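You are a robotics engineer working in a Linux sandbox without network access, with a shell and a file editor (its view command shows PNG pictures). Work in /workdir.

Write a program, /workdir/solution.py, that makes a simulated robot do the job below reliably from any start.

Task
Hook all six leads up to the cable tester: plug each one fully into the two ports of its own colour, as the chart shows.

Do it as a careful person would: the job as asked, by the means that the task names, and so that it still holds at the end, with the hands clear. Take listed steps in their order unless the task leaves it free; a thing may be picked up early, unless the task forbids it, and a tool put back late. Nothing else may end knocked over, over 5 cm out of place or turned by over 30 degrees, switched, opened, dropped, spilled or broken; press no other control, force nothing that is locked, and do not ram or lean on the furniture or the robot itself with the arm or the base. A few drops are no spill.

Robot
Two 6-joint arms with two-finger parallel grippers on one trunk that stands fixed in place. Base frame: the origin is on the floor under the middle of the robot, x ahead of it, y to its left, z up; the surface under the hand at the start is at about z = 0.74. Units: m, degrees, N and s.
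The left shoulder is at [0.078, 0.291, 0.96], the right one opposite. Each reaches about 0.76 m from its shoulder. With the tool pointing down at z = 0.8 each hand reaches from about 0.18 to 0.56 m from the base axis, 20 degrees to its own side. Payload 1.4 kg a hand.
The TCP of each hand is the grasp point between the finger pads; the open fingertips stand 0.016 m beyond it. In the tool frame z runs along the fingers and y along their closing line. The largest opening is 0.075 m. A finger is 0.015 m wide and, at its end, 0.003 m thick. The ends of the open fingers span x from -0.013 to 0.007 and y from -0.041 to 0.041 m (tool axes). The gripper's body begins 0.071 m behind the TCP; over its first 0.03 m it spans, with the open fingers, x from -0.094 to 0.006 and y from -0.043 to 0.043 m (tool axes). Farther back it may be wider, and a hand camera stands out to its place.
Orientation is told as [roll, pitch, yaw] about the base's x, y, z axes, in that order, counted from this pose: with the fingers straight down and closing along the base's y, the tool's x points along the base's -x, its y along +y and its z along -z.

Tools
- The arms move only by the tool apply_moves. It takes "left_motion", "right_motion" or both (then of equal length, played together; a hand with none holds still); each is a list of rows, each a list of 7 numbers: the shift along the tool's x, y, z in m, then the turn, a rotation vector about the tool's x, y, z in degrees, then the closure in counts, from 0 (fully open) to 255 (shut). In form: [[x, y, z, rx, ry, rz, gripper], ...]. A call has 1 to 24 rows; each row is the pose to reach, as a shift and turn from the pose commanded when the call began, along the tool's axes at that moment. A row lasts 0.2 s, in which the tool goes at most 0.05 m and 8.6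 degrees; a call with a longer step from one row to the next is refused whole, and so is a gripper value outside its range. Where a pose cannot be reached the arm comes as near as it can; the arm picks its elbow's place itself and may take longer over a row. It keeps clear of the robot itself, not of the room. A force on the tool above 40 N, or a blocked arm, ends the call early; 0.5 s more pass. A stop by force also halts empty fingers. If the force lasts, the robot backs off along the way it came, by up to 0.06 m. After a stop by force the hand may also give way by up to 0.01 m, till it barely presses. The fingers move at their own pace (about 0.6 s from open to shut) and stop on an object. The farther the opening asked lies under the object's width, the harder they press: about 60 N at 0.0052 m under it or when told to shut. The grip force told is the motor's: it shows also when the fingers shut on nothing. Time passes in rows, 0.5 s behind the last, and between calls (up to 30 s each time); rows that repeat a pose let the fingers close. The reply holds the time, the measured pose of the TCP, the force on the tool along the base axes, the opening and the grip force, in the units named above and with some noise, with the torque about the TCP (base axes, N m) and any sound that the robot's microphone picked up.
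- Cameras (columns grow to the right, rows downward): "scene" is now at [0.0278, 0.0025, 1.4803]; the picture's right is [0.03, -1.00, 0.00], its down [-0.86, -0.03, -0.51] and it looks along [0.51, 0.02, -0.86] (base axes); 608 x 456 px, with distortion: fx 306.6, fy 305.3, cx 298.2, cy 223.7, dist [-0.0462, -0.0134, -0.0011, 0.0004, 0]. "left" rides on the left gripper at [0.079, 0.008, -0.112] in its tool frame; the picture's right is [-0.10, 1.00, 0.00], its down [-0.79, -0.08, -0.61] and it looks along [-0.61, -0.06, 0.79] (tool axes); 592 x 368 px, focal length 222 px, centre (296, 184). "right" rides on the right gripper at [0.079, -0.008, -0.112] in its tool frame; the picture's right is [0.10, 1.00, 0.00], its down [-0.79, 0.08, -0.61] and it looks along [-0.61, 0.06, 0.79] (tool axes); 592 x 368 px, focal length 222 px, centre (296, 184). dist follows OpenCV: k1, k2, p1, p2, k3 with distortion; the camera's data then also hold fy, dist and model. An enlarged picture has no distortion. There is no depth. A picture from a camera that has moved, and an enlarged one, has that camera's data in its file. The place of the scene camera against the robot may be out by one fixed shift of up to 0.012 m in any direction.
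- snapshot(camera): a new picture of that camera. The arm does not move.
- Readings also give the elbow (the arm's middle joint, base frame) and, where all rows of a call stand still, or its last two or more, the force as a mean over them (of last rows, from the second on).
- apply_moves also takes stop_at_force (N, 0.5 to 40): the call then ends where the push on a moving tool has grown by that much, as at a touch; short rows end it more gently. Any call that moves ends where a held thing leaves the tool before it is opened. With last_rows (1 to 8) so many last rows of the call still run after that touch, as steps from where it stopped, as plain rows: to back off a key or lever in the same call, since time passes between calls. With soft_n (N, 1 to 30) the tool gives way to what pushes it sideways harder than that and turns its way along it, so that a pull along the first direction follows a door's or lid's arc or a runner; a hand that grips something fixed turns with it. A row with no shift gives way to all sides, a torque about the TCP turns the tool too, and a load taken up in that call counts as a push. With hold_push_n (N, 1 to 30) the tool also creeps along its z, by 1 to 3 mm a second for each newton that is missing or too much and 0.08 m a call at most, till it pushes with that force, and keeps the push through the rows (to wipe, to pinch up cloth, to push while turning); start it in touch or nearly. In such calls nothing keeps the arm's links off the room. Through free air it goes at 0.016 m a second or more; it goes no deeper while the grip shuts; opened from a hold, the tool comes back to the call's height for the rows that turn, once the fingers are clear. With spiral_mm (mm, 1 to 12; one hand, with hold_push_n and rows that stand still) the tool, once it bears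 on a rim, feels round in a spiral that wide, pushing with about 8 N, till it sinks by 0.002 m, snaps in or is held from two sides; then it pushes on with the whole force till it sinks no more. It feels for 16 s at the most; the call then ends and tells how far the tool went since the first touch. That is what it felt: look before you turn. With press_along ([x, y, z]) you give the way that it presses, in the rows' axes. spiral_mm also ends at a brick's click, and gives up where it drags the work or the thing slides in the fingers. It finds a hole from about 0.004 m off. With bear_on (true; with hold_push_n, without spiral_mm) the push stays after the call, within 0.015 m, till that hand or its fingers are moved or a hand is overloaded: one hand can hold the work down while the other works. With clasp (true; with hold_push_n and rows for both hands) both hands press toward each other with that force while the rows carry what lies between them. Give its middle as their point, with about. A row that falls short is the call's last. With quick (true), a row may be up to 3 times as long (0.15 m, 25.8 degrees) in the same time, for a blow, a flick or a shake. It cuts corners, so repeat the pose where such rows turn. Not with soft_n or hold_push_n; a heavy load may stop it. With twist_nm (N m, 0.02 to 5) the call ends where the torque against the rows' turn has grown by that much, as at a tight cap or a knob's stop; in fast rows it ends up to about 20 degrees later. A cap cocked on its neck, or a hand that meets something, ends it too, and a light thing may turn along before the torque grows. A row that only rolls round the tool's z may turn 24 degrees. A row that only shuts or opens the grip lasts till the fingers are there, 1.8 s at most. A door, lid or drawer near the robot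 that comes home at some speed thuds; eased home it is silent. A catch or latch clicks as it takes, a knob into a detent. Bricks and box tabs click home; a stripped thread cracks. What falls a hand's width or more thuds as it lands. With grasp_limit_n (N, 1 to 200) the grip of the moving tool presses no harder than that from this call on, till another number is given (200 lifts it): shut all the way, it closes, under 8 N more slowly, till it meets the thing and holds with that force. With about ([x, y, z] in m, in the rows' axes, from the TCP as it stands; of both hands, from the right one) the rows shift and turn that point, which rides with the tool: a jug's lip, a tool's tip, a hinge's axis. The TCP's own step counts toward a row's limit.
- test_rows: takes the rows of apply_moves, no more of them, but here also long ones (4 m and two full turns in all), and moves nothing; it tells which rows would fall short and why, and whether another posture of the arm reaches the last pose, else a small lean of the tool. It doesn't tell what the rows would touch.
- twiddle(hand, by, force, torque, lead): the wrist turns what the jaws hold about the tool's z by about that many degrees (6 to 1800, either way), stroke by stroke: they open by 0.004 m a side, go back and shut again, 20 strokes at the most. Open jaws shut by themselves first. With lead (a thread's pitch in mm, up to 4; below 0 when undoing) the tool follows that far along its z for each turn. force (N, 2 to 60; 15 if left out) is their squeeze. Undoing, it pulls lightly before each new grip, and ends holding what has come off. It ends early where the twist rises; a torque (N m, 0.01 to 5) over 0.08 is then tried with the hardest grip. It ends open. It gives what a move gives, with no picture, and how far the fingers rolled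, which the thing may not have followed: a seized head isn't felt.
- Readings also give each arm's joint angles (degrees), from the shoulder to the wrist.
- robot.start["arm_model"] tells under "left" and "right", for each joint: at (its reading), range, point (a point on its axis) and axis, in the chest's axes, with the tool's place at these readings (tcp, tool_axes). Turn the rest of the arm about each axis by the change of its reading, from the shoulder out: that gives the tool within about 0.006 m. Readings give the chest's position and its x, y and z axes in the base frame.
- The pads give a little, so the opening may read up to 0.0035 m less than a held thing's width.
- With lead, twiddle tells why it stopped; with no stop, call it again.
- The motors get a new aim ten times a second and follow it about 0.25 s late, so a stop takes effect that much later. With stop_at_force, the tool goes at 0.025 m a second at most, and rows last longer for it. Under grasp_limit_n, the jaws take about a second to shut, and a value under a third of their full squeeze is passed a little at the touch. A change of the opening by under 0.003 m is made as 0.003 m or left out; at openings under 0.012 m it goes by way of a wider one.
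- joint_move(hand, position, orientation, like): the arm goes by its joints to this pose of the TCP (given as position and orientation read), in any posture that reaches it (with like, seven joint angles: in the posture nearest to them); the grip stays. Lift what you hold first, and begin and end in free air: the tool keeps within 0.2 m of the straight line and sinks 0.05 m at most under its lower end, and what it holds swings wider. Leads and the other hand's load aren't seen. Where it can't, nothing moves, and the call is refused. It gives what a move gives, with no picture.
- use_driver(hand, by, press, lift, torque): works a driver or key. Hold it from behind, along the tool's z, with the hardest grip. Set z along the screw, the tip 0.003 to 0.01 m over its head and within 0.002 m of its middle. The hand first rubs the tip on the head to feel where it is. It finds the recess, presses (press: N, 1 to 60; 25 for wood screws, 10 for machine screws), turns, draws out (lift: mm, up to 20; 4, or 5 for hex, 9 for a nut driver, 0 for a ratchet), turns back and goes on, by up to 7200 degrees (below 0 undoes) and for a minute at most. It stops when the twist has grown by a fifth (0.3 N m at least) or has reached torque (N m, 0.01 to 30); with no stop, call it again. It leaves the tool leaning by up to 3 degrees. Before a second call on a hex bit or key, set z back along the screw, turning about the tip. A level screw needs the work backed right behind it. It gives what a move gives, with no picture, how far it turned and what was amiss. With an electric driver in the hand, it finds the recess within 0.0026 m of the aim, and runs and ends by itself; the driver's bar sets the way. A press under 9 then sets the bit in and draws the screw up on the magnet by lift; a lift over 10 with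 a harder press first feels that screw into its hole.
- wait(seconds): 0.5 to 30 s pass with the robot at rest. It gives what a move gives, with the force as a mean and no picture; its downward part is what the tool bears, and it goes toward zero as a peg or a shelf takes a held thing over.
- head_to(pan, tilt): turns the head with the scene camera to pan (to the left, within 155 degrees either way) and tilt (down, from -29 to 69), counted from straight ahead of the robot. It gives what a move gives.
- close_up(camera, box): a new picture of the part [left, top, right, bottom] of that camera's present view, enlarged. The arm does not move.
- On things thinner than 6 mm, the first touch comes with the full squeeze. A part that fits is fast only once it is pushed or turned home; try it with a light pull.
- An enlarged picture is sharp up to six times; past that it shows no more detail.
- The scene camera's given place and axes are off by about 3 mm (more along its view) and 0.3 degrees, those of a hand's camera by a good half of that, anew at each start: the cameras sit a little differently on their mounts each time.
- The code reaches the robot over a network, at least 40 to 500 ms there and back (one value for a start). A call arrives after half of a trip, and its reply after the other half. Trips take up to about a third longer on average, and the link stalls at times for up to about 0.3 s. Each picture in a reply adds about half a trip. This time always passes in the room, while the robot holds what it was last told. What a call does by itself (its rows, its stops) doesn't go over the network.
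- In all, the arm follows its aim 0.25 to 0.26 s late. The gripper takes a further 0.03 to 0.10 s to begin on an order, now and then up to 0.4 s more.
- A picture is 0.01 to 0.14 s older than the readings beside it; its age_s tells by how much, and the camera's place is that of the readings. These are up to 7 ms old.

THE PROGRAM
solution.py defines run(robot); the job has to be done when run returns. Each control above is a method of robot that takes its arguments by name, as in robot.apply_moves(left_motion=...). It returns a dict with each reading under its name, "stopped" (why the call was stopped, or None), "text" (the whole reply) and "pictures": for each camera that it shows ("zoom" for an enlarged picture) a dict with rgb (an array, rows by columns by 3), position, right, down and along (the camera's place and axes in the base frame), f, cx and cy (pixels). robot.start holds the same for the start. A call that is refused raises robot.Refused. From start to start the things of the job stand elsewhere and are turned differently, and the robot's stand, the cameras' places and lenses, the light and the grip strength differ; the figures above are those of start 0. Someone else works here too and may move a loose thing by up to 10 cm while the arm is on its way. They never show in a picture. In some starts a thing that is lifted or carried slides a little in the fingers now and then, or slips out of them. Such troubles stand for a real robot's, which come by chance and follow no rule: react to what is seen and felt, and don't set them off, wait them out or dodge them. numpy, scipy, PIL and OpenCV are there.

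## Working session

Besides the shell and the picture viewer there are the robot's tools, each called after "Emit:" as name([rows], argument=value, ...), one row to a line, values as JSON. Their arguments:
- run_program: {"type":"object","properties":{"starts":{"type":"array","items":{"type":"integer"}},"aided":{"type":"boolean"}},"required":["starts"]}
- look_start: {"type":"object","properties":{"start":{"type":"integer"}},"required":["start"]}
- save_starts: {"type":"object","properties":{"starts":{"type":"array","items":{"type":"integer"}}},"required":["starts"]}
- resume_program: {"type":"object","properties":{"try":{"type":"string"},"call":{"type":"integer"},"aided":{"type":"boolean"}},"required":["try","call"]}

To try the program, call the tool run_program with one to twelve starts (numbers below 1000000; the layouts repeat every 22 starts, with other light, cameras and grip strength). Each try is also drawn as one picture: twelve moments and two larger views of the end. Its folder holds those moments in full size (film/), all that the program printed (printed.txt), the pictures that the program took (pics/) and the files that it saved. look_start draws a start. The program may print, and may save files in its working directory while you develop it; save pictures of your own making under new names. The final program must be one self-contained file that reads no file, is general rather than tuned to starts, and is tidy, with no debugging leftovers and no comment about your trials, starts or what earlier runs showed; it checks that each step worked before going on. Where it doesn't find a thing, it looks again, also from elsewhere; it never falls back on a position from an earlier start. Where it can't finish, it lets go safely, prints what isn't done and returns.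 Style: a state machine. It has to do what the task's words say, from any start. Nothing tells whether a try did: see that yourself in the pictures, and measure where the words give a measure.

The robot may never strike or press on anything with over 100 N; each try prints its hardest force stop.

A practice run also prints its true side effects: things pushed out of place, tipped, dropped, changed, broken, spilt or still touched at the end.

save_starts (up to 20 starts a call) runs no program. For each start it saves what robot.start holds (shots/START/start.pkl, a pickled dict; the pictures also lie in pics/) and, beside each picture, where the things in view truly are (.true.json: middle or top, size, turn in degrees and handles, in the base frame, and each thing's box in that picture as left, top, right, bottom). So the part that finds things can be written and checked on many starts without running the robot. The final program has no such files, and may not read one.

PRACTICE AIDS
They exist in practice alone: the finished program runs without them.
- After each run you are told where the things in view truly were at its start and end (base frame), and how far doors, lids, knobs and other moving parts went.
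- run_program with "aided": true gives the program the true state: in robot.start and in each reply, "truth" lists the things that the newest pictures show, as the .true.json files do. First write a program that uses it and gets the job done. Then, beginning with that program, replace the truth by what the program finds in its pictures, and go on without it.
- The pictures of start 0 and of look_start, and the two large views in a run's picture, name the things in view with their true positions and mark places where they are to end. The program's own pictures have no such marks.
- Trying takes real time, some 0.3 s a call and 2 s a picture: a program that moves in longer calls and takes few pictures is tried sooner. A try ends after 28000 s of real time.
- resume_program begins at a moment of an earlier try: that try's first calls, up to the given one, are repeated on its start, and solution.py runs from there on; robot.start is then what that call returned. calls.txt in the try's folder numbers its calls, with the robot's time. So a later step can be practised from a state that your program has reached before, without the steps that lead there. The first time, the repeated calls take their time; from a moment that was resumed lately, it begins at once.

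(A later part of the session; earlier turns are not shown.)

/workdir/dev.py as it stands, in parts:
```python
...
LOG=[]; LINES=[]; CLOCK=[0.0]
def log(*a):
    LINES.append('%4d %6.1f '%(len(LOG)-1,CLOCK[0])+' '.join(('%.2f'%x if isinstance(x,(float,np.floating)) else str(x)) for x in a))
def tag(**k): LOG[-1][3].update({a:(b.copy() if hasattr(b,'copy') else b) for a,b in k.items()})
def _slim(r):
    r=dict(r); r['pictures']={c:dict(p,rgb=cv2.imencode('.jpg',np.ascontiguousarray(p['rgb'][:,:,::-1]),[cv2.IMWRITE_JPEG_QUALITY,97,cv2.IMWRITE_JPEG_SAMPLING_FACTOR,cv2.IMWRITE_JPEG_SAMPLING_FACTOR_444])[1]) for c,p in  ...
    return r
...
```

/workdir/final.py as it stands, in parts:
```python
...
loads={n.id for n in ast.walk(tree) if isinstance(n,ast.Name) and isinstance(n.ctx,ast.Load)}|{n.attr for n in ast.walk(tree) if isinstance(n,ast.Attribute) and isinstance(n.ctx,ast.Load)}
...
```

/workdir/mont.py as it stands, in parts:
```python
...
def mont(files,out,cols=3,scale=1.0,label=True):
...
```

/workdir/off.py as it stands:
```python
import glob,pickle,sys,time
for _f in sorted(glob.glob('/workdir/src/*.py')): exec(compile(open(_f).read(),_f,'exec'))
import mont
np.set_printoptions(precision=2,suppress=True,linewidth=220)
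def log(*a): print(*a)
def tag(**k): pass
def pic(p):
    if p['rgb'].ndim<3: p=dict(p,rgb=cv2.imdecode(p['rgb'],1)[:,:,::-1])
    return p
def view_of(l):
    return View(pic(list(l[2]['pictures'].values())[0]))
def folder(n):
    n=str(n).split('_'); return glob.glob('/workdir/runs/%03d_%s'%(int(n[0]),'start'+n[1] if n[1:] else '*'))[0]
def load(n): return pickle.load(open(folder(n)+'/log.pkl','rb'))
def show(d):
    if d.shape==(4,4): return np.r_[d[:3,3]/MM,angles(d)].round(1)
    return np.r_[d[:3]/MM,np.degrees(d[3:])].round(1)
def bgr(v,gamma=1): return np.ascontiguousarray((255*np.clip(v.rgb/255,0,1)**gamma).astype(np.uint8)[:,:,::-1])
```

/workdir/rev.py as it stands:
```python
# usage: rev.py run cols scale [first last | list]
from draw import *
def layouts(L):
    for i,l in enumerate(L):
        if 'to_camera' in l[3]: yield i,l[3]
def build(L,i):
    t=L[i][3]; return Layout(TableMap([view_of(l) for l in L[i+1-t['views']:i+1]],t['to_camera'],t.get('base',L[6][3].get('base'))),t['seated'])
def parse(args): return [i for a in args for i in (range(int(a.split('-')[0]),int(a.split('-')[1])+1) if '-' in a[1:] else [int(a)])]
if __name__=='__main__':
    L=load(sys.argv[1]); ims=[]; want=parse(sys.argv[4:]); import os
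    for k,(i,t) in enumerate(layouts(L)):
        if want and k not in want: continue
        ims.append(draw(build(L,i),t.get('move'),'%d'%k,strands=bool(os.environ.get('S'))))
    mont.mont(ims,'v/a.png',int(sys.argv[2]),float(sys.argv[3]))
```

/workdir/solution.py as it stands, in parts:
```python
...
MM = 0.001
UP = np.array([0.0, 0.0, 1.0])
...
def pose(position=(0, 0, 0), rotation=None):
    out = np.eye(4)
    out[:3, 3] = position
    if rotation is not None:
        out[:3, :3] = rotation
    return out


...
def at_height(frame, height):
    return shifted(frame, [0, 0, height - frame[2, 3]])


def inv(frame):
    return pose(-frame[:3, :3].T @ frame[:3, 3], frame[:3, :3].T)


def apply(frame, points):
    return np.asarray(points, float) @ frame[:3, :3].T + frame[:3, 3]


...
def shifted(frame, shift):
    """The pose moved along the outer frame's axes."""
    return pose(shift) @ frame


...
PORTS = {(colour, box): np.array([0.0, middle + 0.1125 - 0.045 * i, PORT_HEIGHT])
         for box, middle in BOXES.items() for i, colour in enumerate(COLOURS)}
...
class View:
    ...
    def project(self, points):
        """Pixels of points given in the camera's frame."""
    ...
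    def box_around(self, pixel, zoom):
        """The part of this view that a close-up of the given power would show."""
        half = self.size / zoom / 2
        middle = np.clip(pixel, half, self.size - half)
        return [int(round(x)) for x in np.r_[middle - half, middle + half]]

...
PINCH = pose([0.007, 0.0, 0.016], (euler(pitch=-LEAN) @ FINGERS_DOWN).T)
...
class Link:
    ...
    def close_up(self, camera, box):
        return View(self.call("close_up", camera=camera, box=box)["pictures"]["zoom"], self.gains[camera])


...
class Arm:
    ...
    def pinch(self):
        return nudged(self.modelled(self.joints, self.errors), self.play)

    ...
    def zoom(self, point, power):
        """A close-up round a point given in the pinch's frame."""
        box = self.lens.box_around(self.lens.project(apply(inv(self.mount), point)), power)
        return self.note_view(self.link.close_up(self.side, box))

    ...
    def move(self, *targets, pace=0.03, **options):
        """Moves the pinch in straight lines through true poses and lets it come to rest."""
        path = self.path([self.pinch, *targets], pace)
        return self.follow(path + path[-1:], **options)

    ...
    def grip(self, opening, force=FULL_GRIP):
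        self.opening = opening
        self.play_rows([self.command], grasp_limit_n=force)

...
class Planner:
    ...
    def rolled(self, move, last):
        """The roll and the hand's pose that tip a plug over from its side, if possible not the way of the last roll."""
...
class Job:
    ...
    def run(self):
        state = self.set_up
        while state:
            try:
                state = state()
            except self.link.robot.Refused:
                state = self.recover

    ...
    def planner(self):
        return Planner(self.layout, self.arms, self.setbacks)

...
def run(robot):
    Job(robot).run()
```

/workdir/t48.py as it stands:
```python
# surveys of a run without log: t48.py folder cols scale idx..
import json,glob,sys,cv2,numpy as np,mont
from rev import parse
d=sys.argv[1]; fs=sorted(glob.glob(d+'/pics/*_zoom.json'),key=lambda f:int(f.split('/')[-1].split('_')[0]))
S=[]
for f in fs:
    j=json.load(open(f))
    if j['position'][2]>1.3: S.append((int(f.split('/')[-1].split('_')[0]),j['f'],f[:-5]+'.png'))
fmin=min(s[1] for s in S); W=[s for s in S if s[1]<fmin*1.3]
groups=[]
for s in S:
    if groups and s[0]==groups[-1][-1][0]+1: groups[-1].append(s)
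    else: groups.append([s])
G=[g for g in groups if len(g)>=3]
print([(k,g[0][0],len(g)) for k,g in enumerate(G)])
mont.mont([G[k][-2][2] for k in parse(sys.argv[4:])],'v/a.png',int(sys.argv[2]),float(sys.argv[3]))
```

View /workdir/v/a.png

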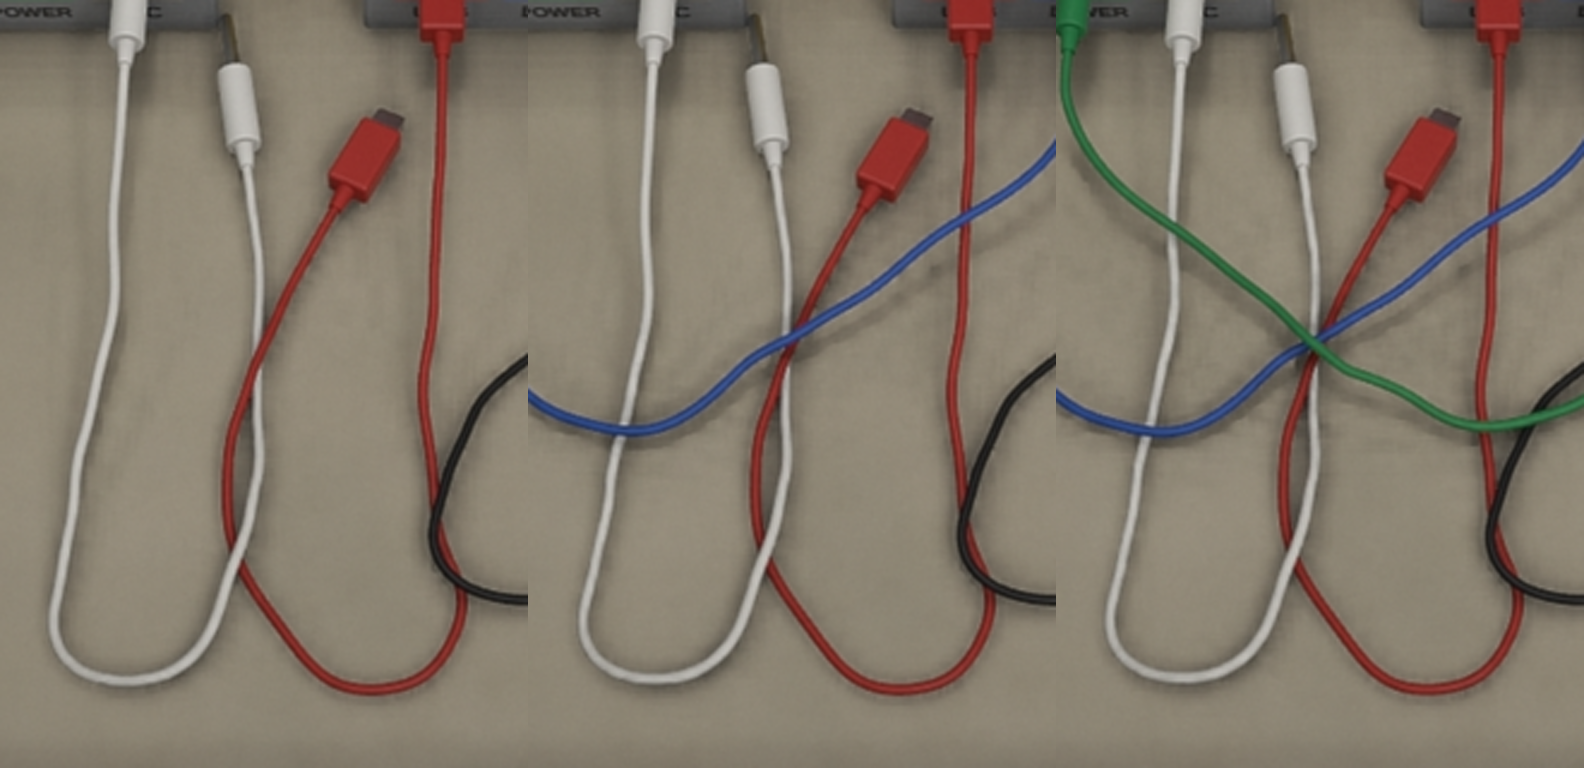

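```bash
cd /workdir && python3 t48.py runs/036_start132 5 0.53 25 27 29 31 33 35 37 39 40 41 42 43 44 45 46 47 49 52 55 57 >/dev/null && echo ok
```

```text
ok
```

View /workdir/v/a.png

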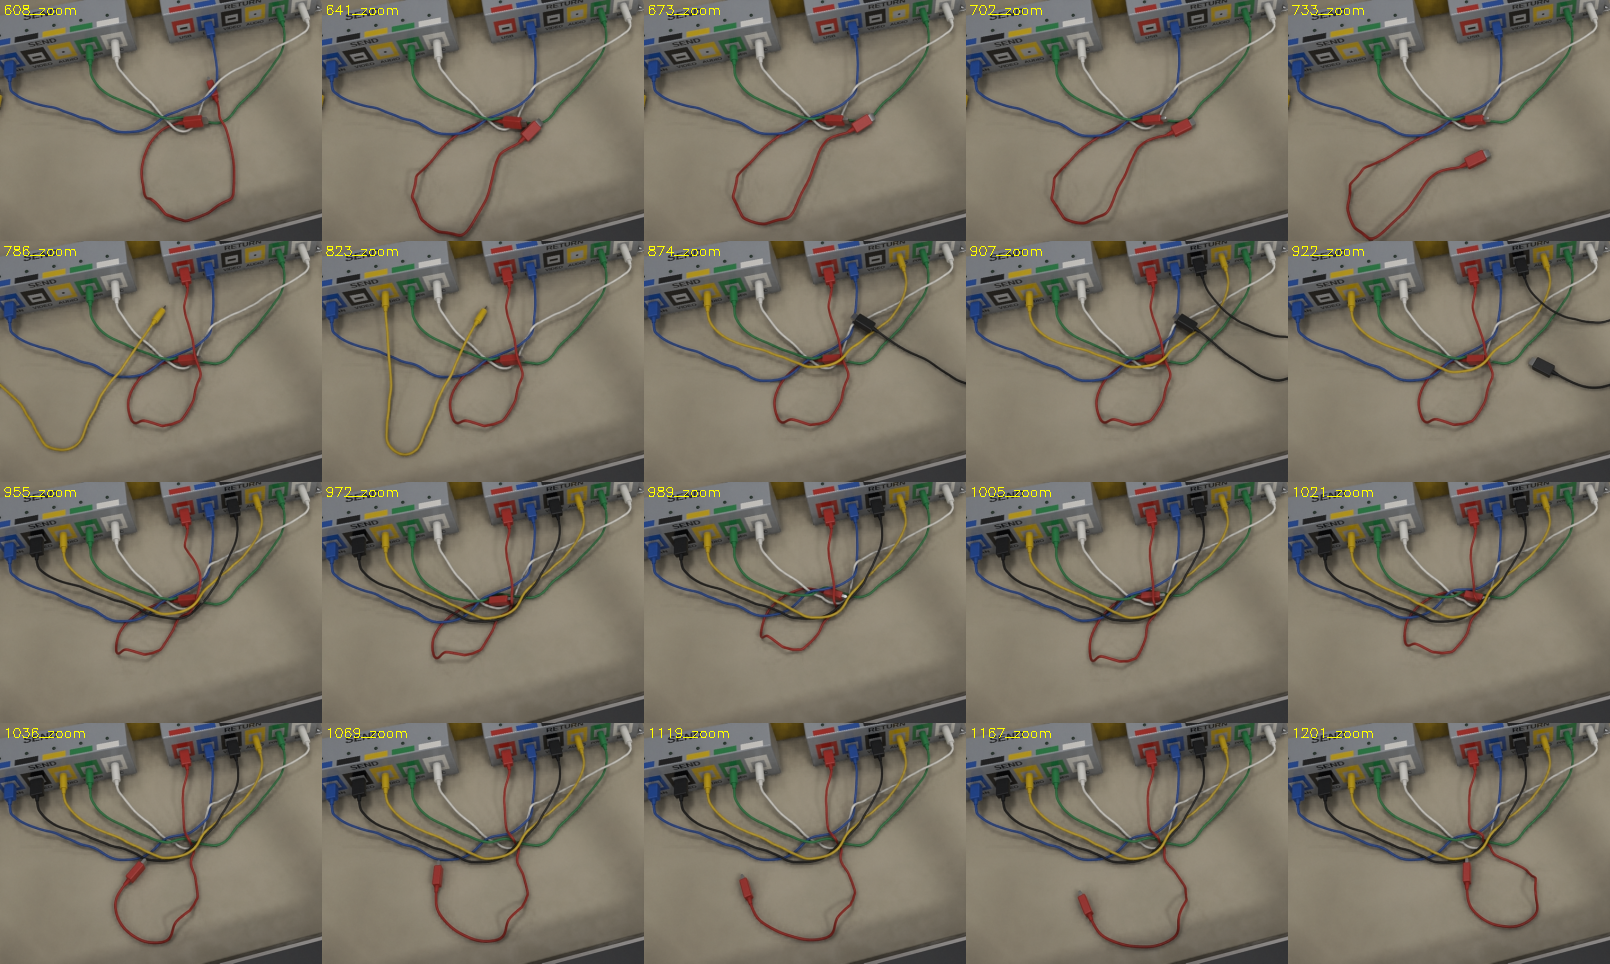

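```bash
cd /workdir && awk 'NR>=972{d=$2-p; c=substr($4,1,1); if(c=="a") printf "%.1f ",d; else if(c=="j") printf "J\n"; else printf "%s ",c} {p=$2}' runs/036_start132/calls.txt | sed 's/c c c /\n/g'; echo; cat t17.py | head -30; sed -n 1,74p src/20_things.py; grep -l "NOTE roll" runs/*/log.txt
```

```text
2.5 J

4.7 s 1.6 s c 1.4 1.8 2.5 1.3 3.5 1.0 0.9 2.5 J

4.6 s 1.6 s 1.5 1.8 1.1 1.6 1.1 1.0 2.5 J

4.6 s 1.5 s 1.6 1.8 1.1 1.6 1.1 0.8 2.5 J

4.5 s 1.5 s c 1.8 2.0 2.5 0.9 3.9 1.1 3.8 2.1 J

4.3 s 1.5 s c 1.5 2.0 2.5 1.3 4.0 1.1 3.8 2.1 J

4.6 s 1.5 s 1.5 1.8 1.1 1.6 1.1 1.0 2.5 J

4.5 s 1.5 s c 1.4 1.9 2.4 0.9 4.3 1.0 1.2 0.9 J

4.6 s 1.5 s 1.6 1.8 1.1 1.6 1.0 1.1 2.4 J

4.5 s 1.6 s c 1.7 1.9 2.8 1.4 4.6 1.1 1.1 0.9 J

4.9 s 1.6 s c 1.6 1.8 2.5 1.3 4.9 1.1 1.1 0.8 J

h s c c 
# replan offline: t17.py cols scale RUN:idx,idx ...
from rev import *
ims=[]
for a in sys.argv[3:]:
    r,idx=a.split(':'); L=load(r); ls=list(layouts(L))
    base=[l[3]['base'] for l in L if 'base' in l[3]][0]
    for k in parse(idx.split(',')):
        i,t=ls[k]; t.setdefault('base',base); lay=build(L,i); arms=arms_of(L,base)
        for arm,e in zip(arms,t['errors']): arm.errors=e
        t0=time.time(); print(r,k,end=''); m=Planner(lay,arms,t.get('setbacks',{n:[] for n in PORTS})).best_move([])
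        if m: print('   ->',m.way,m.end.name,m.arm.side,show(m.stance)[4:],'%.1fs'%(time.time()-t0))
        ims.append(draw(lay,m and (m.end.name,m.arm.side,m.place@m.stance,m.spot,m.way),'%s:%d'%(r,k),strands=bool(__import__("os").environ.get("S"))))
mont.mont(ims,'v/a.png',int(sys.argv[1]),float(sys.argv[2]))
# --------------------------------------------------------------------------
# The things of the job. The world frame is the tester's: its origin lies on
# the table, midway along the front of the two boxes; x goes into the ports.
# --------------------------------------------------------------------------

COLOURS = ("red", "blue", "black", "yellow", "green", "white")
BOXES = {"SEND": 0.175, "RETURN": -0.175}
BOX_WIDTH, BOX_HEIGHT, BOX_DEPTH = 0.286, 0.088, 0.1
PORT_HEIGHT = 0.042
CABLE_LENGTH = 0.47
TABLE_HEIGHT = 0.74
BEHIND_BOXES = np.array([[0.07, -0.32, 0.0], [0.3, 0.32, 0.12]])    # the tester's own case and the chart
PORTS = {(colour, box): np.array([0.0, middle + 0.1125 - 0.045 * i, PORT_HEIGHT])
         for box, middle in BOXES.items() for i, colour in enumerate(COLOURS)}
PAINT = {"red": (150, 42, 38), "blue": (42, 70, 130), "black": (42, 40, 40),
         "yellow": (160, 130, 35), "green": (42, 115, 60), "white": (165, 160, 158),
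         "grey": (108, 108, 113), "plate": (138, 138, 143),
         "table": (135, 123, 105), "finger": (50, 48, 48)}
# The saturations between which a colour begins to count: as a rule, and on a plug's face that glare has paled.
VIVID = {"red": (0.22, 0.44), "blue": (0.09, 0.25), "green": (0.09, 0.25), "yellow": (0.27, 0.43)}
PALE = {"red": (0.13, 0.24), "blue": (0.0, 0.09), "green": (0.02, 0.11), "yellow": (0.19, 0.31)}


class PlugKind:
    """A plug's shape. Its frame sits at the body's front, x along the pin."""

    def __init__(self, length, width, height, pin, is_round=False):
        self.length, self.width, self.height, self.pin = np.array([length, width, height, pin]) * MM
        self.is_round = is_round
        bevel = (0.8 if is_round else 1.5) * MM
        turn = np.linspace(0, 2 * np.pi, 32, endpoint=False) + np.pi / 32
        ring = np.c_[0 * turn, np.cos(turn), np.sin(turn)]
        core = (ring if is_round else np.sign(ring)) * (np.array([0, self.width, self.height]) / 2 - bevel)
        self.body = np.vstack([core + bevel * np.cos(a) * ring + [x + side * bevel * np.sin(a), 0, 0]
                               for x, side in ((-bevel, 1), (bevel - self.length, -1))
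                               for a in np.radians([0, 25, 55, 90])])
        self.sleeve = np.vstack([ring * 3.9 * MM - [self.length, 0, 0],
                                 ring * 3.0 * MM - [self.length + 10 * MM, 0, 0]])
        self.middle = np.array([-self.length / 2, 0, 0])
        self.tail = np.array([-self.length - 10 * MM, 0, 0])


PLUGS = {"red": PlugKind(32, 18, 12, 9), "blue": PlugKind(30, 16, 14, 13),
         "black": PlugKind(34, 21, 12, 8), "yellow": PlugKind(32, 12, 12, 12, True),
         "green": PlugKind(32, 13, 13, 8, True), "white": PlugKind(38, 14, 14, 28, True)}
SIDEWAYS = {colour: PlugKind(*np.array([kind.length, kind.height, kind.width, kind.pin]) / MM)
            for colour, kind in PLUGS.items() if not kind.is_round}


def other_box(box):
    return next(name for name in BOXES if name != box)


def box_block(box):
    """The lowest and the highest corner of a box."""
    return np.array([[0, BOXES[box] - BOX_WIDTH / 2, 0], [BOX_DEPTH, BOXES[box] + BOX_WIDTH / 2, BOX_HEIGHT]])


def plug_block(colour, box):
    """The lowest and the highest corner of a plug that sits in its port."""
    kind = PLUGS[colour]
    half = np.array([0, kind.width, kind.height]) / 2
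    return PORTS[colour, box] + np.array([kind.tail - half, half])


def plug_axis(colour, box):
    """Points along a plug that sits in its port, from its front to its cable."""
    return np.linspace(PORTS[colour, box], PORTS[colour, box] + PLUGS[colour].tail, 9)


def corners(block):
    return np.stack(np.meshgrid(*block.T), -1).reshape(-1, 3)


runs/028_start88/log.txt
runs/030_start88/log.txt
```

```bash
cd /workdir && cat src/50_arm.py
```

```text
# --------------------------------------------------------------------------
# The arms. A hand's pose is that of its "pinch": the lowest corner of the
# fingertips, with x ahead and z up while the tool leans as it does for plugging.
# --------------------------------------------------------------------------

JOINTS = [0, 1, 3, 4, 5, 6]
FINGERS_DOWN = np.diag([-1.0, 1.0, -1.0])
LEAN = 40.0
PINCH = pose([0.007, 0.0, 0.016], (euler(pitch=-LEAN) @ FINGERS_DOWN).T)
FULL_OPENING = 0.075
LIGHT_GRIP, FULL_GRIP = 20, 200
DEAD_BAND = np.radians([0.21, 0.33, 0.1, 0.7, 0.55, 0.6])   # command to joint
BACKLASH = np.radians([0.15, 0, 0, 0, 0, 0])                # reading to joint
STIFFNESS = np.array([350, 350, 350, 12, 12, 12])           # N m per radian
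LEAST_BEND = np.radians(27)                                 # of the elbow, for work
MOST_ACROSS = np.radians(61)                                # of the arm, in front of the trunk
STAND = np.array([[-0.3, -0.55, 0.0], [0.2, 0.55, 0.865]])  # the robot's own, with a margin
HAND_RADIUS = 0.056
BODY_CORNERS = apply(inv(PINCH), corners(np.array([[-0.094, -0.043, -0.101], [0.006, 0.043, -0.071]])))
RUN_UP = np.radians([0.9, 1.3, 0.6, 2.1, 1.8, 1.8])         # more than any joint's dead band
END_MARGIN = np.radians(3)
STRAY_LIMIT = 0.035                                         # how far the hand may miss a pose on its way
SLACK_LIMIT = np.radians([1.2, 1.5, 1.5, 4, 4, 4])
FINGER = np.array([[-34, 17.5, 39.7], [-18.3, 7.7, 21.3], [-1.9, 2.9, 1.8], [0, 1.5, 0],
                   [1, -0.1, 1.2], [7.3, -0.2, 8.6], [8.9, 0.3, 39]]) * MM


def finger_outline(opening):
    """The two fingers' edges as the hand's camera sees them."""
    chain = FINGER + [0, opening / 2, 0]
    return Outline([(a, b, "finger", "table", int(np.linalg.norm(b - a) / (1.5 * MM)) - 2)
                    for side in (chain, chain[::-1] * [1, -1, 1]) for a, b in zip(side[1:], side)])


def hand_points(opening):
    """Points on the fingers, under the gripper's body and under the camera, in the pinch's frame."""
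    finger = np.vstack([np.array([[-55, 22, 67]]) * MM, FINGER, np.array([[12, 8, 90], [0, 1.5, 0]]) * MM])
    finger = along_line(finger, 6 * MM) + [0, opening / 2, 0]
    body = patch(np.linspace(-0.055, 0.021, 6), np.linspace(-0.043, 0.043, 9))
    body[:, 2] = 0.114 + 0.85 * body[:, 0]
    camera = patch([-0.15, -0.135, -0.12], [-0.02, -0.007, 0.007, 0.02]) + [0, 0, 0.035]
    return np.vstack([finger, finger * [1, -1, 1], body, camera])


class Link:
    """The robot, with its newest readings and the sounds that it has heard."""

    def __init__(self, robot):
        self.robot = robot
        self.readings = robot.start
        self.sounds = ""
        self.gains = {camera: colour_gains(picture) for camera, picture in robot.start["pictures"].items()}

    def call(self, control, **arguments):
        reply = getattr(self.robot, control)(**arguments)
        if "left_position" in reply:
            self.readings = reply
        self.sounds += str(reply.get("heard") or "")
        return reply

    def snapshot(self, camera):
        return View(self.call("snapshot", camera=camera)["pictures"][camera], self.gains[camera])

    def close_up(self, camera, box):
        return View(self.call("close_up", camera=camera, box=box)["pictures"]["zoom"], self.gains[camera])


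class Chain:
    """An arm's kinematics: joint angles in radians to the pinch in the base frame."""

    def __init__(self, start, side):
        model = start["arm_model"][side]
        chest = pose(start["chest position"], Rotation.from_matrix(np.array(start["chest axes"]).T).as_matrix())
        self.home = np.radians(model["at"])[JOINTS]
        self.limits = np.radians(model["range"])[JOINTS]
        self.limits[2, 0] = max(self.limits[2, 0], np.radians(16))
        self.points = apply(chest, np.array(model["point"])[JOINTS])
        self.axes = unit(np.array(model["axis"])[JOINTS] @ chest[:3, :3].T)
        tool = pose(model["tcp"], Rotation.from_matrix(np.array(model["tool_axes"]).T).as_matrix())
        self.end = chest @ tool @ PINCH

    def motion(self, joints):
        """The pinch's pose, and its motion along its own axes per turn of each joint."""
        frame, points, axes = np.eye(4), [], []
        for point, axis, turn in zip(self.points, self.axes, joints - self.home):
            points.append(apply(frame, point))
            axes.append(frame[:3, :3] @ axis)
            rotation = rot(axis * turn)
            frame = frame @ pose(point - rotation @ point, rotation)
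        frame = frame @ self.end
        swing = np.cross(axes, frame[:3, 3] - np.array(points))
        return frame, np.hstack([swing @ frame[:3, :3], axes @ frame[:3, :3]]).T

    def forward(self, joints):
        return self.motion(joints)[0]

    def facing(self, point):
        """A bent posture turned toward a point, for a search of joint angles to start from."""
        way = point - self.points[0]
        return np.r_[np.arctan2(way[1], way[0]) * self.axes[0, 2], np.radians([30, 80, 40, 90, 0])]

    def solve(self, target, seed, errors=0.0, margin=0.0):
        """Joint angles for a pose of the pinch, and whether they reach it. At a joint's end, position goes first."""
        low, high = (self.limits + [margin, -margin]).T
        joints, scale = np.clip(seed, low, high), np.array([1, 1, 1, 0.2, 0.2, 0.2])

        def damped(slope, miss, weights):
            damping = np.eye(6) * weights[-1] / 20
            return np.vstack([slope * weights[:, None], damping]), np.r_[miss * weights, np.zeros(6)]

        for _ in range(25):
            frame, slope = self.motion(joints + errors)
            miss = offset(frame, target)
            step = np.linalg.lstsq(*damped(slope, miss, scale), rcond=None)[0]
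            if np.any(np.where(step < 0, joints - low, high - joints) < 1e-9):
                step = lsq_linear(*damped(slope, miss, scale ** 2), (low - joints, high - joints), "bvls", 1e-12).x
            if np.abs(step).max() < 5e-5:
                break
            joints = np.clip(joints + step * min(1, 0.3 / np.abs(step).max()), low, high)
        return joints, np.linalg.norm(miss * scale) < 0.5 * MM


class Arm:
    """An arm that learns from its camera how its true pose differs from its readings."""

    def __init__(self, link, side):
        start = link.robot.start
        self.link, self.side = link, side
        self.outward = 1 if side == "left" else -1
        self.chain = Chain(start, side)
        self.lens = View(start["pictures"][side])
        self.read_mount = inv(self.chain.end) @ self.lens.read
        self.mount = self.read_mount.copy()
        self.base = np.eye(4)
        self.errors = np.zeros(12)
        self.doubt = np.diag(np.r_[spread(7, 0.7), np.radians([2.5] * 6)] ** 2)
        self.play = np.zeros(6)
        self.joints = self.chain.home.copy()
        self.command = self.chain.home.copy()
        self.sag = np.zeros(6)      # how far the joints trail their commands beyond the dead band
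        self.opening = FULL_OPENING

    # -- Where the hand is

    def reading(self, name):
        return self.link.readings[f"{self.side}_{name}"]

    def note_readings(self):
        """Returns the joint angles as read; the joints themselves trail them by their backlash."""
        tool = pose(self.reading("position"), euler(*self.reading("orientation")) @ FINGERS_DOWN)
        read = self.chain.solve(tool @ PINCH, np.radians(self.reading("joint angles"))[JOINTS])[0]
        self.joints = np.clip(self.joints, read - BACKLASH, read + BACKLASH)
        return read

    def note_view(self, view):
        read = self.chain.solve(view.read @ inv(self.read_mount), self.joints)[0]
        self.joints = np.clip(self.joints, read - BACKLASH, read + BACKLASH)
        return view

    def modelled(self, joints, errors):
        return nudged(self.base, errors[:6]) @ self.chain.forward(joints + errors[6:])

    @property
    def pinch(self):
        return nudged(self.modelled(self.joints, self.errors), self.play)

    @property
    def camera(self):
        return self.pinch @ self.mount

    def joints_for(self, target, seed=None):
        """The readings at which the pinch truly has this pose, and whether there are any."""
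        goal = inv(nudged(self.base, self.errors[:6])) @ target @ inv(nudged(np.eye(4), self.play))
        return self.chain.solve(goal, self.joints if seed is None else seed, self.errors[6:], END_MARGIN)

    def facing(self, target):
        return self.chain.facing(apply(inv(self.base), target[:3, 3]))

    def reaches(self, target):
        """Whether the hand can work in this pose, with a bent elbow and clear of the robot's stand."""
        joints, reached = self.joints_for(target, self.facing(target))
        pinch = self.chain.forward(joints)
        bulges = apply(pinch, np.vstack([BODY_CORNERS, self.mount[:3, 3]]))
        way = pinch[:2, 3] - self.chain.points[0, :2]
        return (reached and joints[2] > LEAST_BEND and np.arctan2(-self.outward * way[1], way[0]) < MOST_ACROSS
                and pinch[0, 3] > STAND[1, 0] + HAND_RADIUS
                and not np.all((STAND[0] < bulges) & (bulges < STAND[1]), axis=1).any())

    def learn(self, seen, information):
        """Kalman update of the base and joint errors from a pose that the camera measured."""
        expected = self.modelled(self.joints, self.errors)
        slope = np.stack([offset(expected, self.modelled(self.joints, self.errors + d)) / 1e-5
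                          for d in np.eye(12) * 1e-5], 1)
        slack = np.diag(spread(1.2, 0.2) ** 2)
        noise = np.linalg.inv(information + np.diag(spread(50, 20) ** -2.0)) + slack
        self.doubt += np.diag(np.r_[spread(0.1, 0.01), np.radians([0.02] * 6)] ** 2)
        gain = self.doubt @ slope.T @ np.linalg.inv(slope @ self.doubt @ slope.T + noise)
        self.errors += gain @ offset(expected, seen)
        self.doubt -= gain @ slope @ self.doubt
        self.play = slack @ np.linalg.solve(noise, offset(self.modelled(self.joints, self.errors), seen))

    def look(self, learn=True):
        """The pinch's pose by the ports in a new picture, or None if it shows too little of them."""
        view, prior = self.note_view(self.link.snapshot(self.side)), self.pinch
        unsure = self.doubt[11, 11] > np.radians(2) ** 2
        doubt = spread(15, 5) if unsure else spread(5, 1.5)
        for search in ((True,) if unsure else (False, True)):
            start = search_camera(view, self.camera) @ inv(self.mount) if search else prior
            seen, information, agreeing = fit_edges([view], PORT_OUTLINE.find, lambda p: inv(p @ self.mount),
                                                    start, prior, doubt, (7, 4, 2))
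            if len(agreeing) >= (150 if search else 70) and np.all(np.abs(offset(prior, seen)) < 3 * doubt):
                tag(prior=prior, seen=seen, n=len(agreeing), mount=self.mount)
                if search or np.abs(offset(prior, seen)[:3]).max() > 4 * MM: log("  look", search, len(agreeing), show(offset(prior, seen)))
                if learn:
                    self.learn(seen, information)
                return self.pinch if learn else seen
        log("  look failed", len(agreeing), show(prior))
        return None

    def zoom(self, point, power):
        """A close-up round a point given in the pinch's frame."""
        box = self.lens.box_around(self.lens.project(apply(inv(self.mount), point)), power)
        return self.note_view(self.link.close_up(self.side, box))

    def find_mount(self):
        """Finds the camera's true place on the hand from the outline of the open fingers."""
        outline = finger_outline(self.reading("gripper_width"))
        pixels, normals = outline.seen(self.lens, inv(self.read_mount))
        view = self.link.close_up(self.side, self.lens.box_around(pixels.mean(0), 2.2))
        shifts = pose_grid([span(0.008, 0.001), span(0.008, 0.001), span(0.008, 0.002)], [0, 0, 0])
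        choices = shifts @ inv(self.read_mount)
        pixels, light = view.project_each(choices, outline.points), log_colour(view.rgb.mean(2))
        contrast = sample(light, pixels + 3 * normals) - sample(light, pixels - 3 * normals)
        start = inv(choices[np.argmax(np.clip(contrast, 0, 0.6).sum(1))])
        mount, _, agreeing = fit_edges([view], outline.find, inv, start, self.read_mount, spread(4, 0.1), (4, 2))
        log("mount", self.side, show(offset(self.read_mount, mount)), len(agreeing), len(outline.points))
        if len(agreeing) < 0.6 * len(outline.points):
            return False
        self.mount = mount
        return True

    # -- Moving

    def play_rows(self, commands, **options):
        """Commands these joint angles in steps that the robot accepts. False if it fell short."""
        path, last = [], self.command
        for command in np.clip(commands, *(self.chain.limits + np.radians([0.5, -0.5])).T):
            step = offset(self.chain.forward(last), self.chain.forward(command))
            count = int(max(np.linalg.norm(step[:3]) / 0.04, np.degrees(np.linalg.norm(step[3:])) / 8.0)) + 1
            path += list(np.linspace(last, command, count + 1)[1:])
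            last = command
        closure = float(255 * np.clip(1 - self.opening / FULL_OPENING, 0, 1))
        for first in range(0, len(path), 24):
            part = path[first:first + 24]
            origin, *tools = (self.chain.forward(command) @ inv(PINCH) for command in [self.command] + part)
            steps = [offset(origin, tool) for tool in tools]
            rows = [[*map(float, step[:3]), *map(float, np.degrees(step[3:])), closure] for step in steps]
            reply = self.link.call("apply_moves", **{f"{self.side}_motion": rows}, **options)
            stopped = reply["stopped"] or "out of reach" in reply["text"]
            for command in part:
                self.joints = np.clip(self.joints, command - DEAD_BAND, command + DEAD_BAND)
            read = self.note_readings()
            self.command = read if stopped else part[-1]
            if stopped:
                return False
        return True

    def postures(self, path, joints, limit=STRAY_LIMIT):
        """The readings for each pose of a path, as far as the arm can keep to it."""
        found = []
        for target in path:
            joints = self.joints_for(target, joints)[0]
            if np.linalg.norm((self.modelled(joints, self.errors) - target)[:3, 3]) > limit:
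                break
            found.append(joints)
        return found

    def follow(self, targets, loads=None, **options):
        """Goes through true poses, one to a row, each with a force and torque to exert there."""
        commands, last, goals = [], self.joints, self.postures(targets, self.joints)
        if len(goals) < len(targets): log("NOTE strays", show(targets[len(goals)]))
        lead = np.clip(self.command - self.sag - self.joints, -DEAD_BAND, DEAD_BAND)
        for goal, load in zip(goals, np.zeros((len(goals), 6)) if loads is None else loads):
            lead = np.clip(lead + 6 * (goal - last), -DEAD_BAND, DEAD_BAND)
            commands.append(goal + self.sag + lead + self.chain.motion(goal)[1].T @ load / STIFFNESS)
            last = goal
        return self.play_rows(commands, **options) and len(goals) == len(targets)

    def attitude(self, frame):
        """A pose's roll, pitch and yaw, the yaw counted the way round that the wrist can turn."""
        way = frame[:3, 3] - apply(self.base, self.chain.points[0])
        facing, (roll, pitch, yaw) = np.degrees(np.arctan2(way[1], way[0])), angles(frame)
        return np.array([roll, pitch, facing + wrap(yaw - facing)])

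    def between(self, start, end, share):
        return pose((start + share * (end - start))[:3, 3],
                    euler(*(1 - share) * self.attitude(start) + share * self.attitude(end)))

    def path(self, poses, pace):
        """Steps along the straight lines from each pose to the next."""
        steps = []
        for start, end in zip(poses, poses[1:]):
            turn = np.radians(np.linalg.norm(self.attitude(end) - self.attitude(start)))
            count = int(max(np.linalg.norm((end - start)[:3, 3]), 0.25 * turn) / pace) + 1
            steps += [self.between(start, end, (i + 1) / count) for i in range(count)]
        return steps

    def can_follow(self, poses):
        path = self.path(poses, 0.04)
        return len(self.postures(path, self.facing(poses[0]), STRAY_LIMIT / 2)) == len(path)

    def move(self, *targets, pace=0.03, **options):
        """Moves the pinch in straight lines through true poses and lets it come to rest."""
        path = self.path([self.pinch, *targets], pace)
        return self.follow(path + path[-1:], **options)

    def lower(self, target):
        """Goes down to a pose, or as far as the table and what lies on it allow."""
        self.move(shifted(target, 0.016 * UP), shifted(target, 0.011 * UP), pace=0.008)
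        for _ in range(2):
            if self.move(target, pace=0.0022, stop_at_force=9) or self.pinch[2, 3] < target[2, 3] + 4 * MM:
                break

    def settle(self, target):
        """Comes up to a pose with every joint's friction taken up toward the ports, and learns the sag there."""
        goal = self.joints_for(target)[0]
        travel = goal - self.joints_for(shifted(target, [-7 * MM, 0, 0]), goal)[0]
        lead = np.sign(travel) * DEAD_BAND
        run_up = np.sign(travel) * np.maximum(RUN_UP, np.abs(travel) + 2 * DEAD_BAND)
        if self.play_rows([goal + self.sag + lead - share * run_up for share in (1, 1, 0.6, 0.3, 0.1, 0, 0)]):
            self.sag = self.command - lead - self.joints

    def grip(self, opening, force=FULL_GRIP):
        self.opening = opening
        self.play_rows([self.command], grasp_limit_n=force)

    def take_up_slack(self):
        """In free air the joints are near the robot's command, so a kept one that is far off is stale."""
        if np.any(np.abs(self.command - self.joints) > SLACK_LIMIT):
            log("  SLACK", np.degrees(self.command - self.joints))
            self.command, self.sag = self.joints.copy(), np.zeros(6)

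    def swing_to(self, aim):
        """Goes by the joints to a pose of the base frame."""
        tool, joints = aim @ inv(PINCH), self.chain.solve(aim, self.chain.facing(aim[:3, 3]))[0]
        stopped = self.link.call("joint_move", hand=self.side, position=tool[:3, 3].tolist(),
                                 orientation=angles(tool[:3, :3] @ FINGERS_DOWN).tolist(),
                                 like=np.insert(np.degrees(joints), 2, 0.0).tolist())["stopped"]
        read = self.note_readings()
        self.command, self.sag = read if stopped else joints, np.zeros(6)
        return not stopped

    def park(self):
        return self.swing_to(pose([0.25, 0.5 * self.outward, 1.0], euler(pitch=LEAN)))
```

```bash
cd /workdir && cat mk.sh dev.py && cat x21.py | head -50; ls shots | head -50 | tr '\n' ' '; grep -A3 -B3 "NOTE roll" runs/030_start88/log.txt | cut -c1-140 | head -30
```

```text
#!/bin/bash
cd /workdir
cat src/*.py "$@" dev.py > solution.py
python3 -m py_compile solution.py
import pickle, time, traceback, zlib
np.set_printoptions(precision=2, suppress=True, linewidth=220)
LOG=[]; LINES=[]; CLOCK=[0.0]
def log(*a):
    LINES.append('%4d %6.1f '%(len(LOG)-1,CLOCK[0])+' '.join(('%.2f'%x if isinstance(x,(float,np.floating)) else str(x)) for x in a))
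def tag(**k): LOG[-1][3].update({a:(b.copy() if hasattr(b,'copy') else b) for a,b in k.items()})
def _slim(r):
    r=dict(r); r['pictures']={c:dict(p,rgb=cv2.imencode('.jpg',np.ascontiguousarray(p['rgb'][:,:,::-1]),[cv2.IMWRITE_JPEG_QUALITY,97,cv2.IMWRITE_JPEG_SAMPLING_FACTOR,cv2.IMWRITE_JPEG_SAMPLING_FACTOR_444])[1]) for c,p in r.get('pictures',{}).items()}
    return r
class Rec:
    def __init__(s,robot): s.r=robot; s.start=robot.start; s.Refused=robot.Refused; LOG.append(('start',{},_slim(robot.start),{}))
    def __getattr__(s,n):
        if n.startswith('__'): raise AttributeError(n)
        def f(**k):
            t=time.time(); r=getattr(s.r,n)(**k); LOG.append((n,k,_slim(r),dict(dt=time.time()-t)))
            CLOCK[0]=r.get('time_s',CLOCK[0])
            extra=[l for l in r['text'].split('\n') if not l.startswith(('left_','right_','time_s','chest','head pan','left joints','right joints','taken','stops so far')) and 'has an f' not in l]
            if extra: log('   >>',extra)
            return r
        return f
_main=globals().get('experiment') or run
def run(robot):
    t=time.time(); c=time.process_time()
    try: _main(Rec(robot))
    except Exception: log(traceback.format_exc()); print(traceback.format_exc())
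    pickle.dump(LOG,open('log.pkl','wb')); open('log.txt','w').write('\n'.join(LINES)+'\n'); print('real %.0f cpu %.0f'%(time.time()-t,time.process_time()-c))
def show(d):
    if d.shape==(4,4): return np.r_[d[:3,3]/MM,angles(d)].round(1)
    return np.r_[d[:3]/MM,np.degrees(d[3:])].round(1)
class Job2(Job):
    upset = 0
    def plan(self):
        k = int(abs(self.link.robot.start["left_position"][0]) * 1e4) % 2
        colour, side = (("black", 1), ("yellow", -1))[k]
        if self.upset or self.moves_made < 3 or not all((colour, b) in self.layout.ends for b in BOXES): return Job.plan(self)
        self.upset = 1
        P = self.planner(); m = P.peel(self.layout.ends[colour, "SEND"])
        if m is None:
            self.upset = 0; return Job.plan(self)
        y = np.mean([self.layout.ends[colour, b].point[1] for b in BOXES])
        m.spot = level([-0.075, y + side * 0.24], 0, heading(m.place) - side * 70)
        log("NOTE upset", colour)
        return self.begin(m)
    def peel(self):
        if self.upset != 1: return Job.peel(self)
        self.upset = 2; self.peeled.pop()
        s = self.move.spot @ self.move.stance
        self.arm.move(at_height(self.arm.pinch, 0.1), at_height(s, 0.1), at_height(s, 0.012), pace=0.02)
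        return self.let_go
def experiment(robot): Job2(robot).run()
def experiment(robot):
    t = [x for x in robot.start["truth"] if x["name"] == "black lead"]
    (Job if abs(t[0]["centre"][1] + 0.186) < 0.003 else Job2)(robot).run()
0 1 10 2 2200 220000 220001 220002 220003 220004 220005 220006 220007 220008 2201 2202 2203 2204 2205 2206 2207 2208 2209 2210 28 29 3 4 44 45 46 47 48 49 5 50 51 52 53 54 6 66 67 68 69 7 70 71 72 8  682 1193.7   light 11.70 21.90
 683 1195.0   shut [-0.7  0.5 -0.7  0.2  0.1 -0.2] width 11.50 21.00 60.10
 683 1195.0 FAILED in take_plug
 683 1195.0 NOTE roll [ -94.6 -324.3    9.   -58.    -0.    16. ]
 691 1209.1   ranks bla-S 8.6 bla-R 12.2
 691 1209.1 ===== 29 black SEND right LIFT [ -95.5 -309.7   10. ] [-0.  0.] [-125.   -84.    29.4]
 696 1218.4   sight [-1.5 -0.1 -1.1  0.  -1.  -0.4] 0.99
--
 719 1262.7   light 11.70 23.40
 720 1263.9   shut [-0.4 -0.  -1.2 -0.4 -0.3  0.3] width 11.50 21.00 60.10
 720 1263.9 FAILED in take_plug
 720 1263.9 NOTE roll [ -96.7 -406.8    9.    58.    -0.   -40. ]
 728 1277.8   ranks bla-R 1.2 bla-S 9.3
 728 1277.8 ===== 31 black RETURN right PLUG [ -91.5 -406.2  -40. ] [-0.  0.] 
 730 1284.8   look failed 15 [ -91.9 -403.9   70.9    0.2    0.2  -40. ]
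--
 736 1295.7   light 12.00 16.90
 737 1296.9   shut [ 2.   1.4  0.1  0.4 -0.5 -0.2] width 11.50 21.00 58.30
 737 1296.9 FAILED in take_plug
 737 1296.9 NOTE roll [ -95.4 -403.     9.    58.    -0.   -40. ]
 745 1310.7   ranks bla-R! 0.9 bla-S 0.9
 745 1310.7 ===== 32 black RETURN right PEEL [-275.9 -223.8  -30.5] [40.  0.] [-292. -380.  -90.]
 751 1326.3    >> ["stopped in row 5 (right hand): the force on the tool changed by as much as was asked; the commanded pose now lies on the
--
 773 1373.0   light 11.70 22.60
 774 1374.2   shut [-0.1  0.2 -0.5 -0.  -0.1  0.3] width 11.50 21.00 59.90
 774 1374.2 FAILED in take_plug
 774 1374.2 NOTE roll [ -79.8 -370.5    9.   -58.    -0.    13. ]
 782 1388.6   ranks bla-S 9.7 bla-R 13.3
 782 1388.6   drag cost 0.21 2
```

Emit:
save_starts(starts=[132])

```text
shots/132: start.pkl, pics/000_scene.true.json, pics/000_right.true.json, pics/000_left.true.json
```

```bash
cd /workdir && awk 'NR>=972 && $4=="joint_move"{printf "%s ",$1}' runs/036_start132/calls.txt; echo; python3 - <<'E'
import pickle,cv2,base64,zlib,numpy as np,json
s=pickle.load(open('shots/132/start.pkl','rb'))
s.pop('truth',None)
for c,p in s['pictures'].items(): p['rgb']=base64.b64encode(cv2.imencode('.jpg',p['rgb'],[cv2.IMWRITE_JPEG_QUALITY,92])[1].tobytes()).decode()
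j=json.dumps(s,default=lambda a:np.asarray(a).tolist())
open('x22a.py','w').write('import json,base64\nSTART=json.loads(%r)\nfor _p in START["pictures"].values(): _p["rgb"]=cv2.imdecode(np.frombuffer(base64.b64decode(_p["rgb"]),np.uint8),1)\n'%j)
E
cat > x22.py <<'E'
class Job2(Job):
    def set_up(self):
        self.seated = set(PORTS) - {("red", "SEND")}
        return Job.set_up(self)
    def begin(self, move):
        return Job.begin(self, move) if self.moves_made < 4 else None
    def shot(self, what):
        v = self.head.view
        self.link.close_up("scene", v.box_around(v.project(apply(inv(self.head.base @ v.read), self.spot)), 6)); tag(shot=what)
        self.arm.zoom(apply(inv(self.arm.pinch), self.spot), 3); tag(shot=what)
    def roll_over(self):
        arm, name = self.arm, self.end.name
        self.rolls[name], rolled = self.planner().rolled(self.move, self.rolls.get(name))
        log("NOTE roll", None if rolled is None else show(rolled))
        if rolled is None:
            return self.drag if self.move.way == "slide" else self.let_go
        self.spot = rolled[:3, 3]
        upright = pose(rolled[:3, 3], arm.pinch[:3, :3])
        arm.move(upright, shifted(rolled, 4 * MM * UP), rolled, pace=0.02); self.shot("rolled")
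        arm.grip(self.move.opening); self.shot("open")
        away = rolled @ inv(PINCH) @ pose([0, 0, -0.035]) @ PINCH
        arm.move(away, pace=0.02); self.shot("away")
        arm.move(at_height(upright, 0.05), pace=0.02)
        return self.clear
def experiment(robot):
    robot.start = START; LOG[0] = ('start', {}, _slim(START), {})
    Job2(robot).run()
E
./mk.sh x22a.py x22.py; ls -la solution.py
```

```text
973 990 1005 1020 1037 1054 1069 1086 1101 1118 1135 
-rw-r--r-- 1 agent agent 304728 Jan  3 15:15 solution.py
```

Emit:
resume_program(try="036_start132", call=1020)

```text
start 132: the program ran to its end; ended at 1600 s after 115 calls; force stops 0; side effects: none; picture: runs/038_start132/film.png
truly, at the start (base frame, m): white lead middle [0.341, 0.076, 0.743]; white plug middle [0.49, 0.124, 0.747], turned -81.0 degrees; white plug middle [0.501, 0.073, 0.747], turned -87.0 degrees; yellow lead middle [0.359, 0.368, 0.742]; yellow plug middle [0.507, 0.377, 0.746], turned -97.0 degrees; yellow plug middle [0.501, 0.326, 0.746], turned -97.0 degrees; green lead middle [0.34, -0.122, 0.743]; green plug middle [0.485, -0.103, 0.746], turned -93.0 degrees; green plug middle [0.48, -0.154, 0.746], turned -96.0 degrees; blue lead middle [0.329, 0.268, 0.742]; blue plug middle [0.473, 0.241, 0.747], turned -111.0 degrees; blue plug middle [0.455, 0.192, 0.747], turned -111.0 degrees; red lead middle [0.324, 0.037, 0.743]; red plug middle [0.467, 0.021, 0.746], turned -109.0 degrees; red plug middle [0.457, -0.03, 0.746], turned -104.0 degrees; black lead middle [0.324, -0.186, 0.743]
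truly, at the end (base frame, m): white lead middle [0.449, -0.042, 0.764]; white plug middle [0.547, 0.112, 0.782], turned -90.0 degrees; white plug middle [0.547, -0.238, 0.782], turned -90.0 degrees; yellow lead middle [0.431, 0.028, 0.762]; yellow plug middle [0.542, 0.202, 0.782], turned -90.0 degrees; yellow plug middle [0.542, -0.148, 0.782], turned -90.0 degrees; green lead middle [0.433, -0.015, 0.759]; green plug middle [0.54, 0.157, 0.782], turned -90.0 degrees; green plug middle [0.539, -0.192, 0.781], turned -90.0 degrees; blue lead middle [0.436, 0.104, 0.759]; blue plug middle [0.541, 0.292, 0.782], turned -89.0 degrees; blue plug middle [0.541, -0.057, 0.782], turned -91.0 degrees; red lead middle [0.335, 0.02, 0.755]; red plug middle [0.325, 0.135, 0.749], turned -110.0 degrees; red plug middle [0.538, -0.013, 0.782], turned -91.0 degrees; black lead middle [0.427, 0.064, 0.761]
real 132 cpu 8
```

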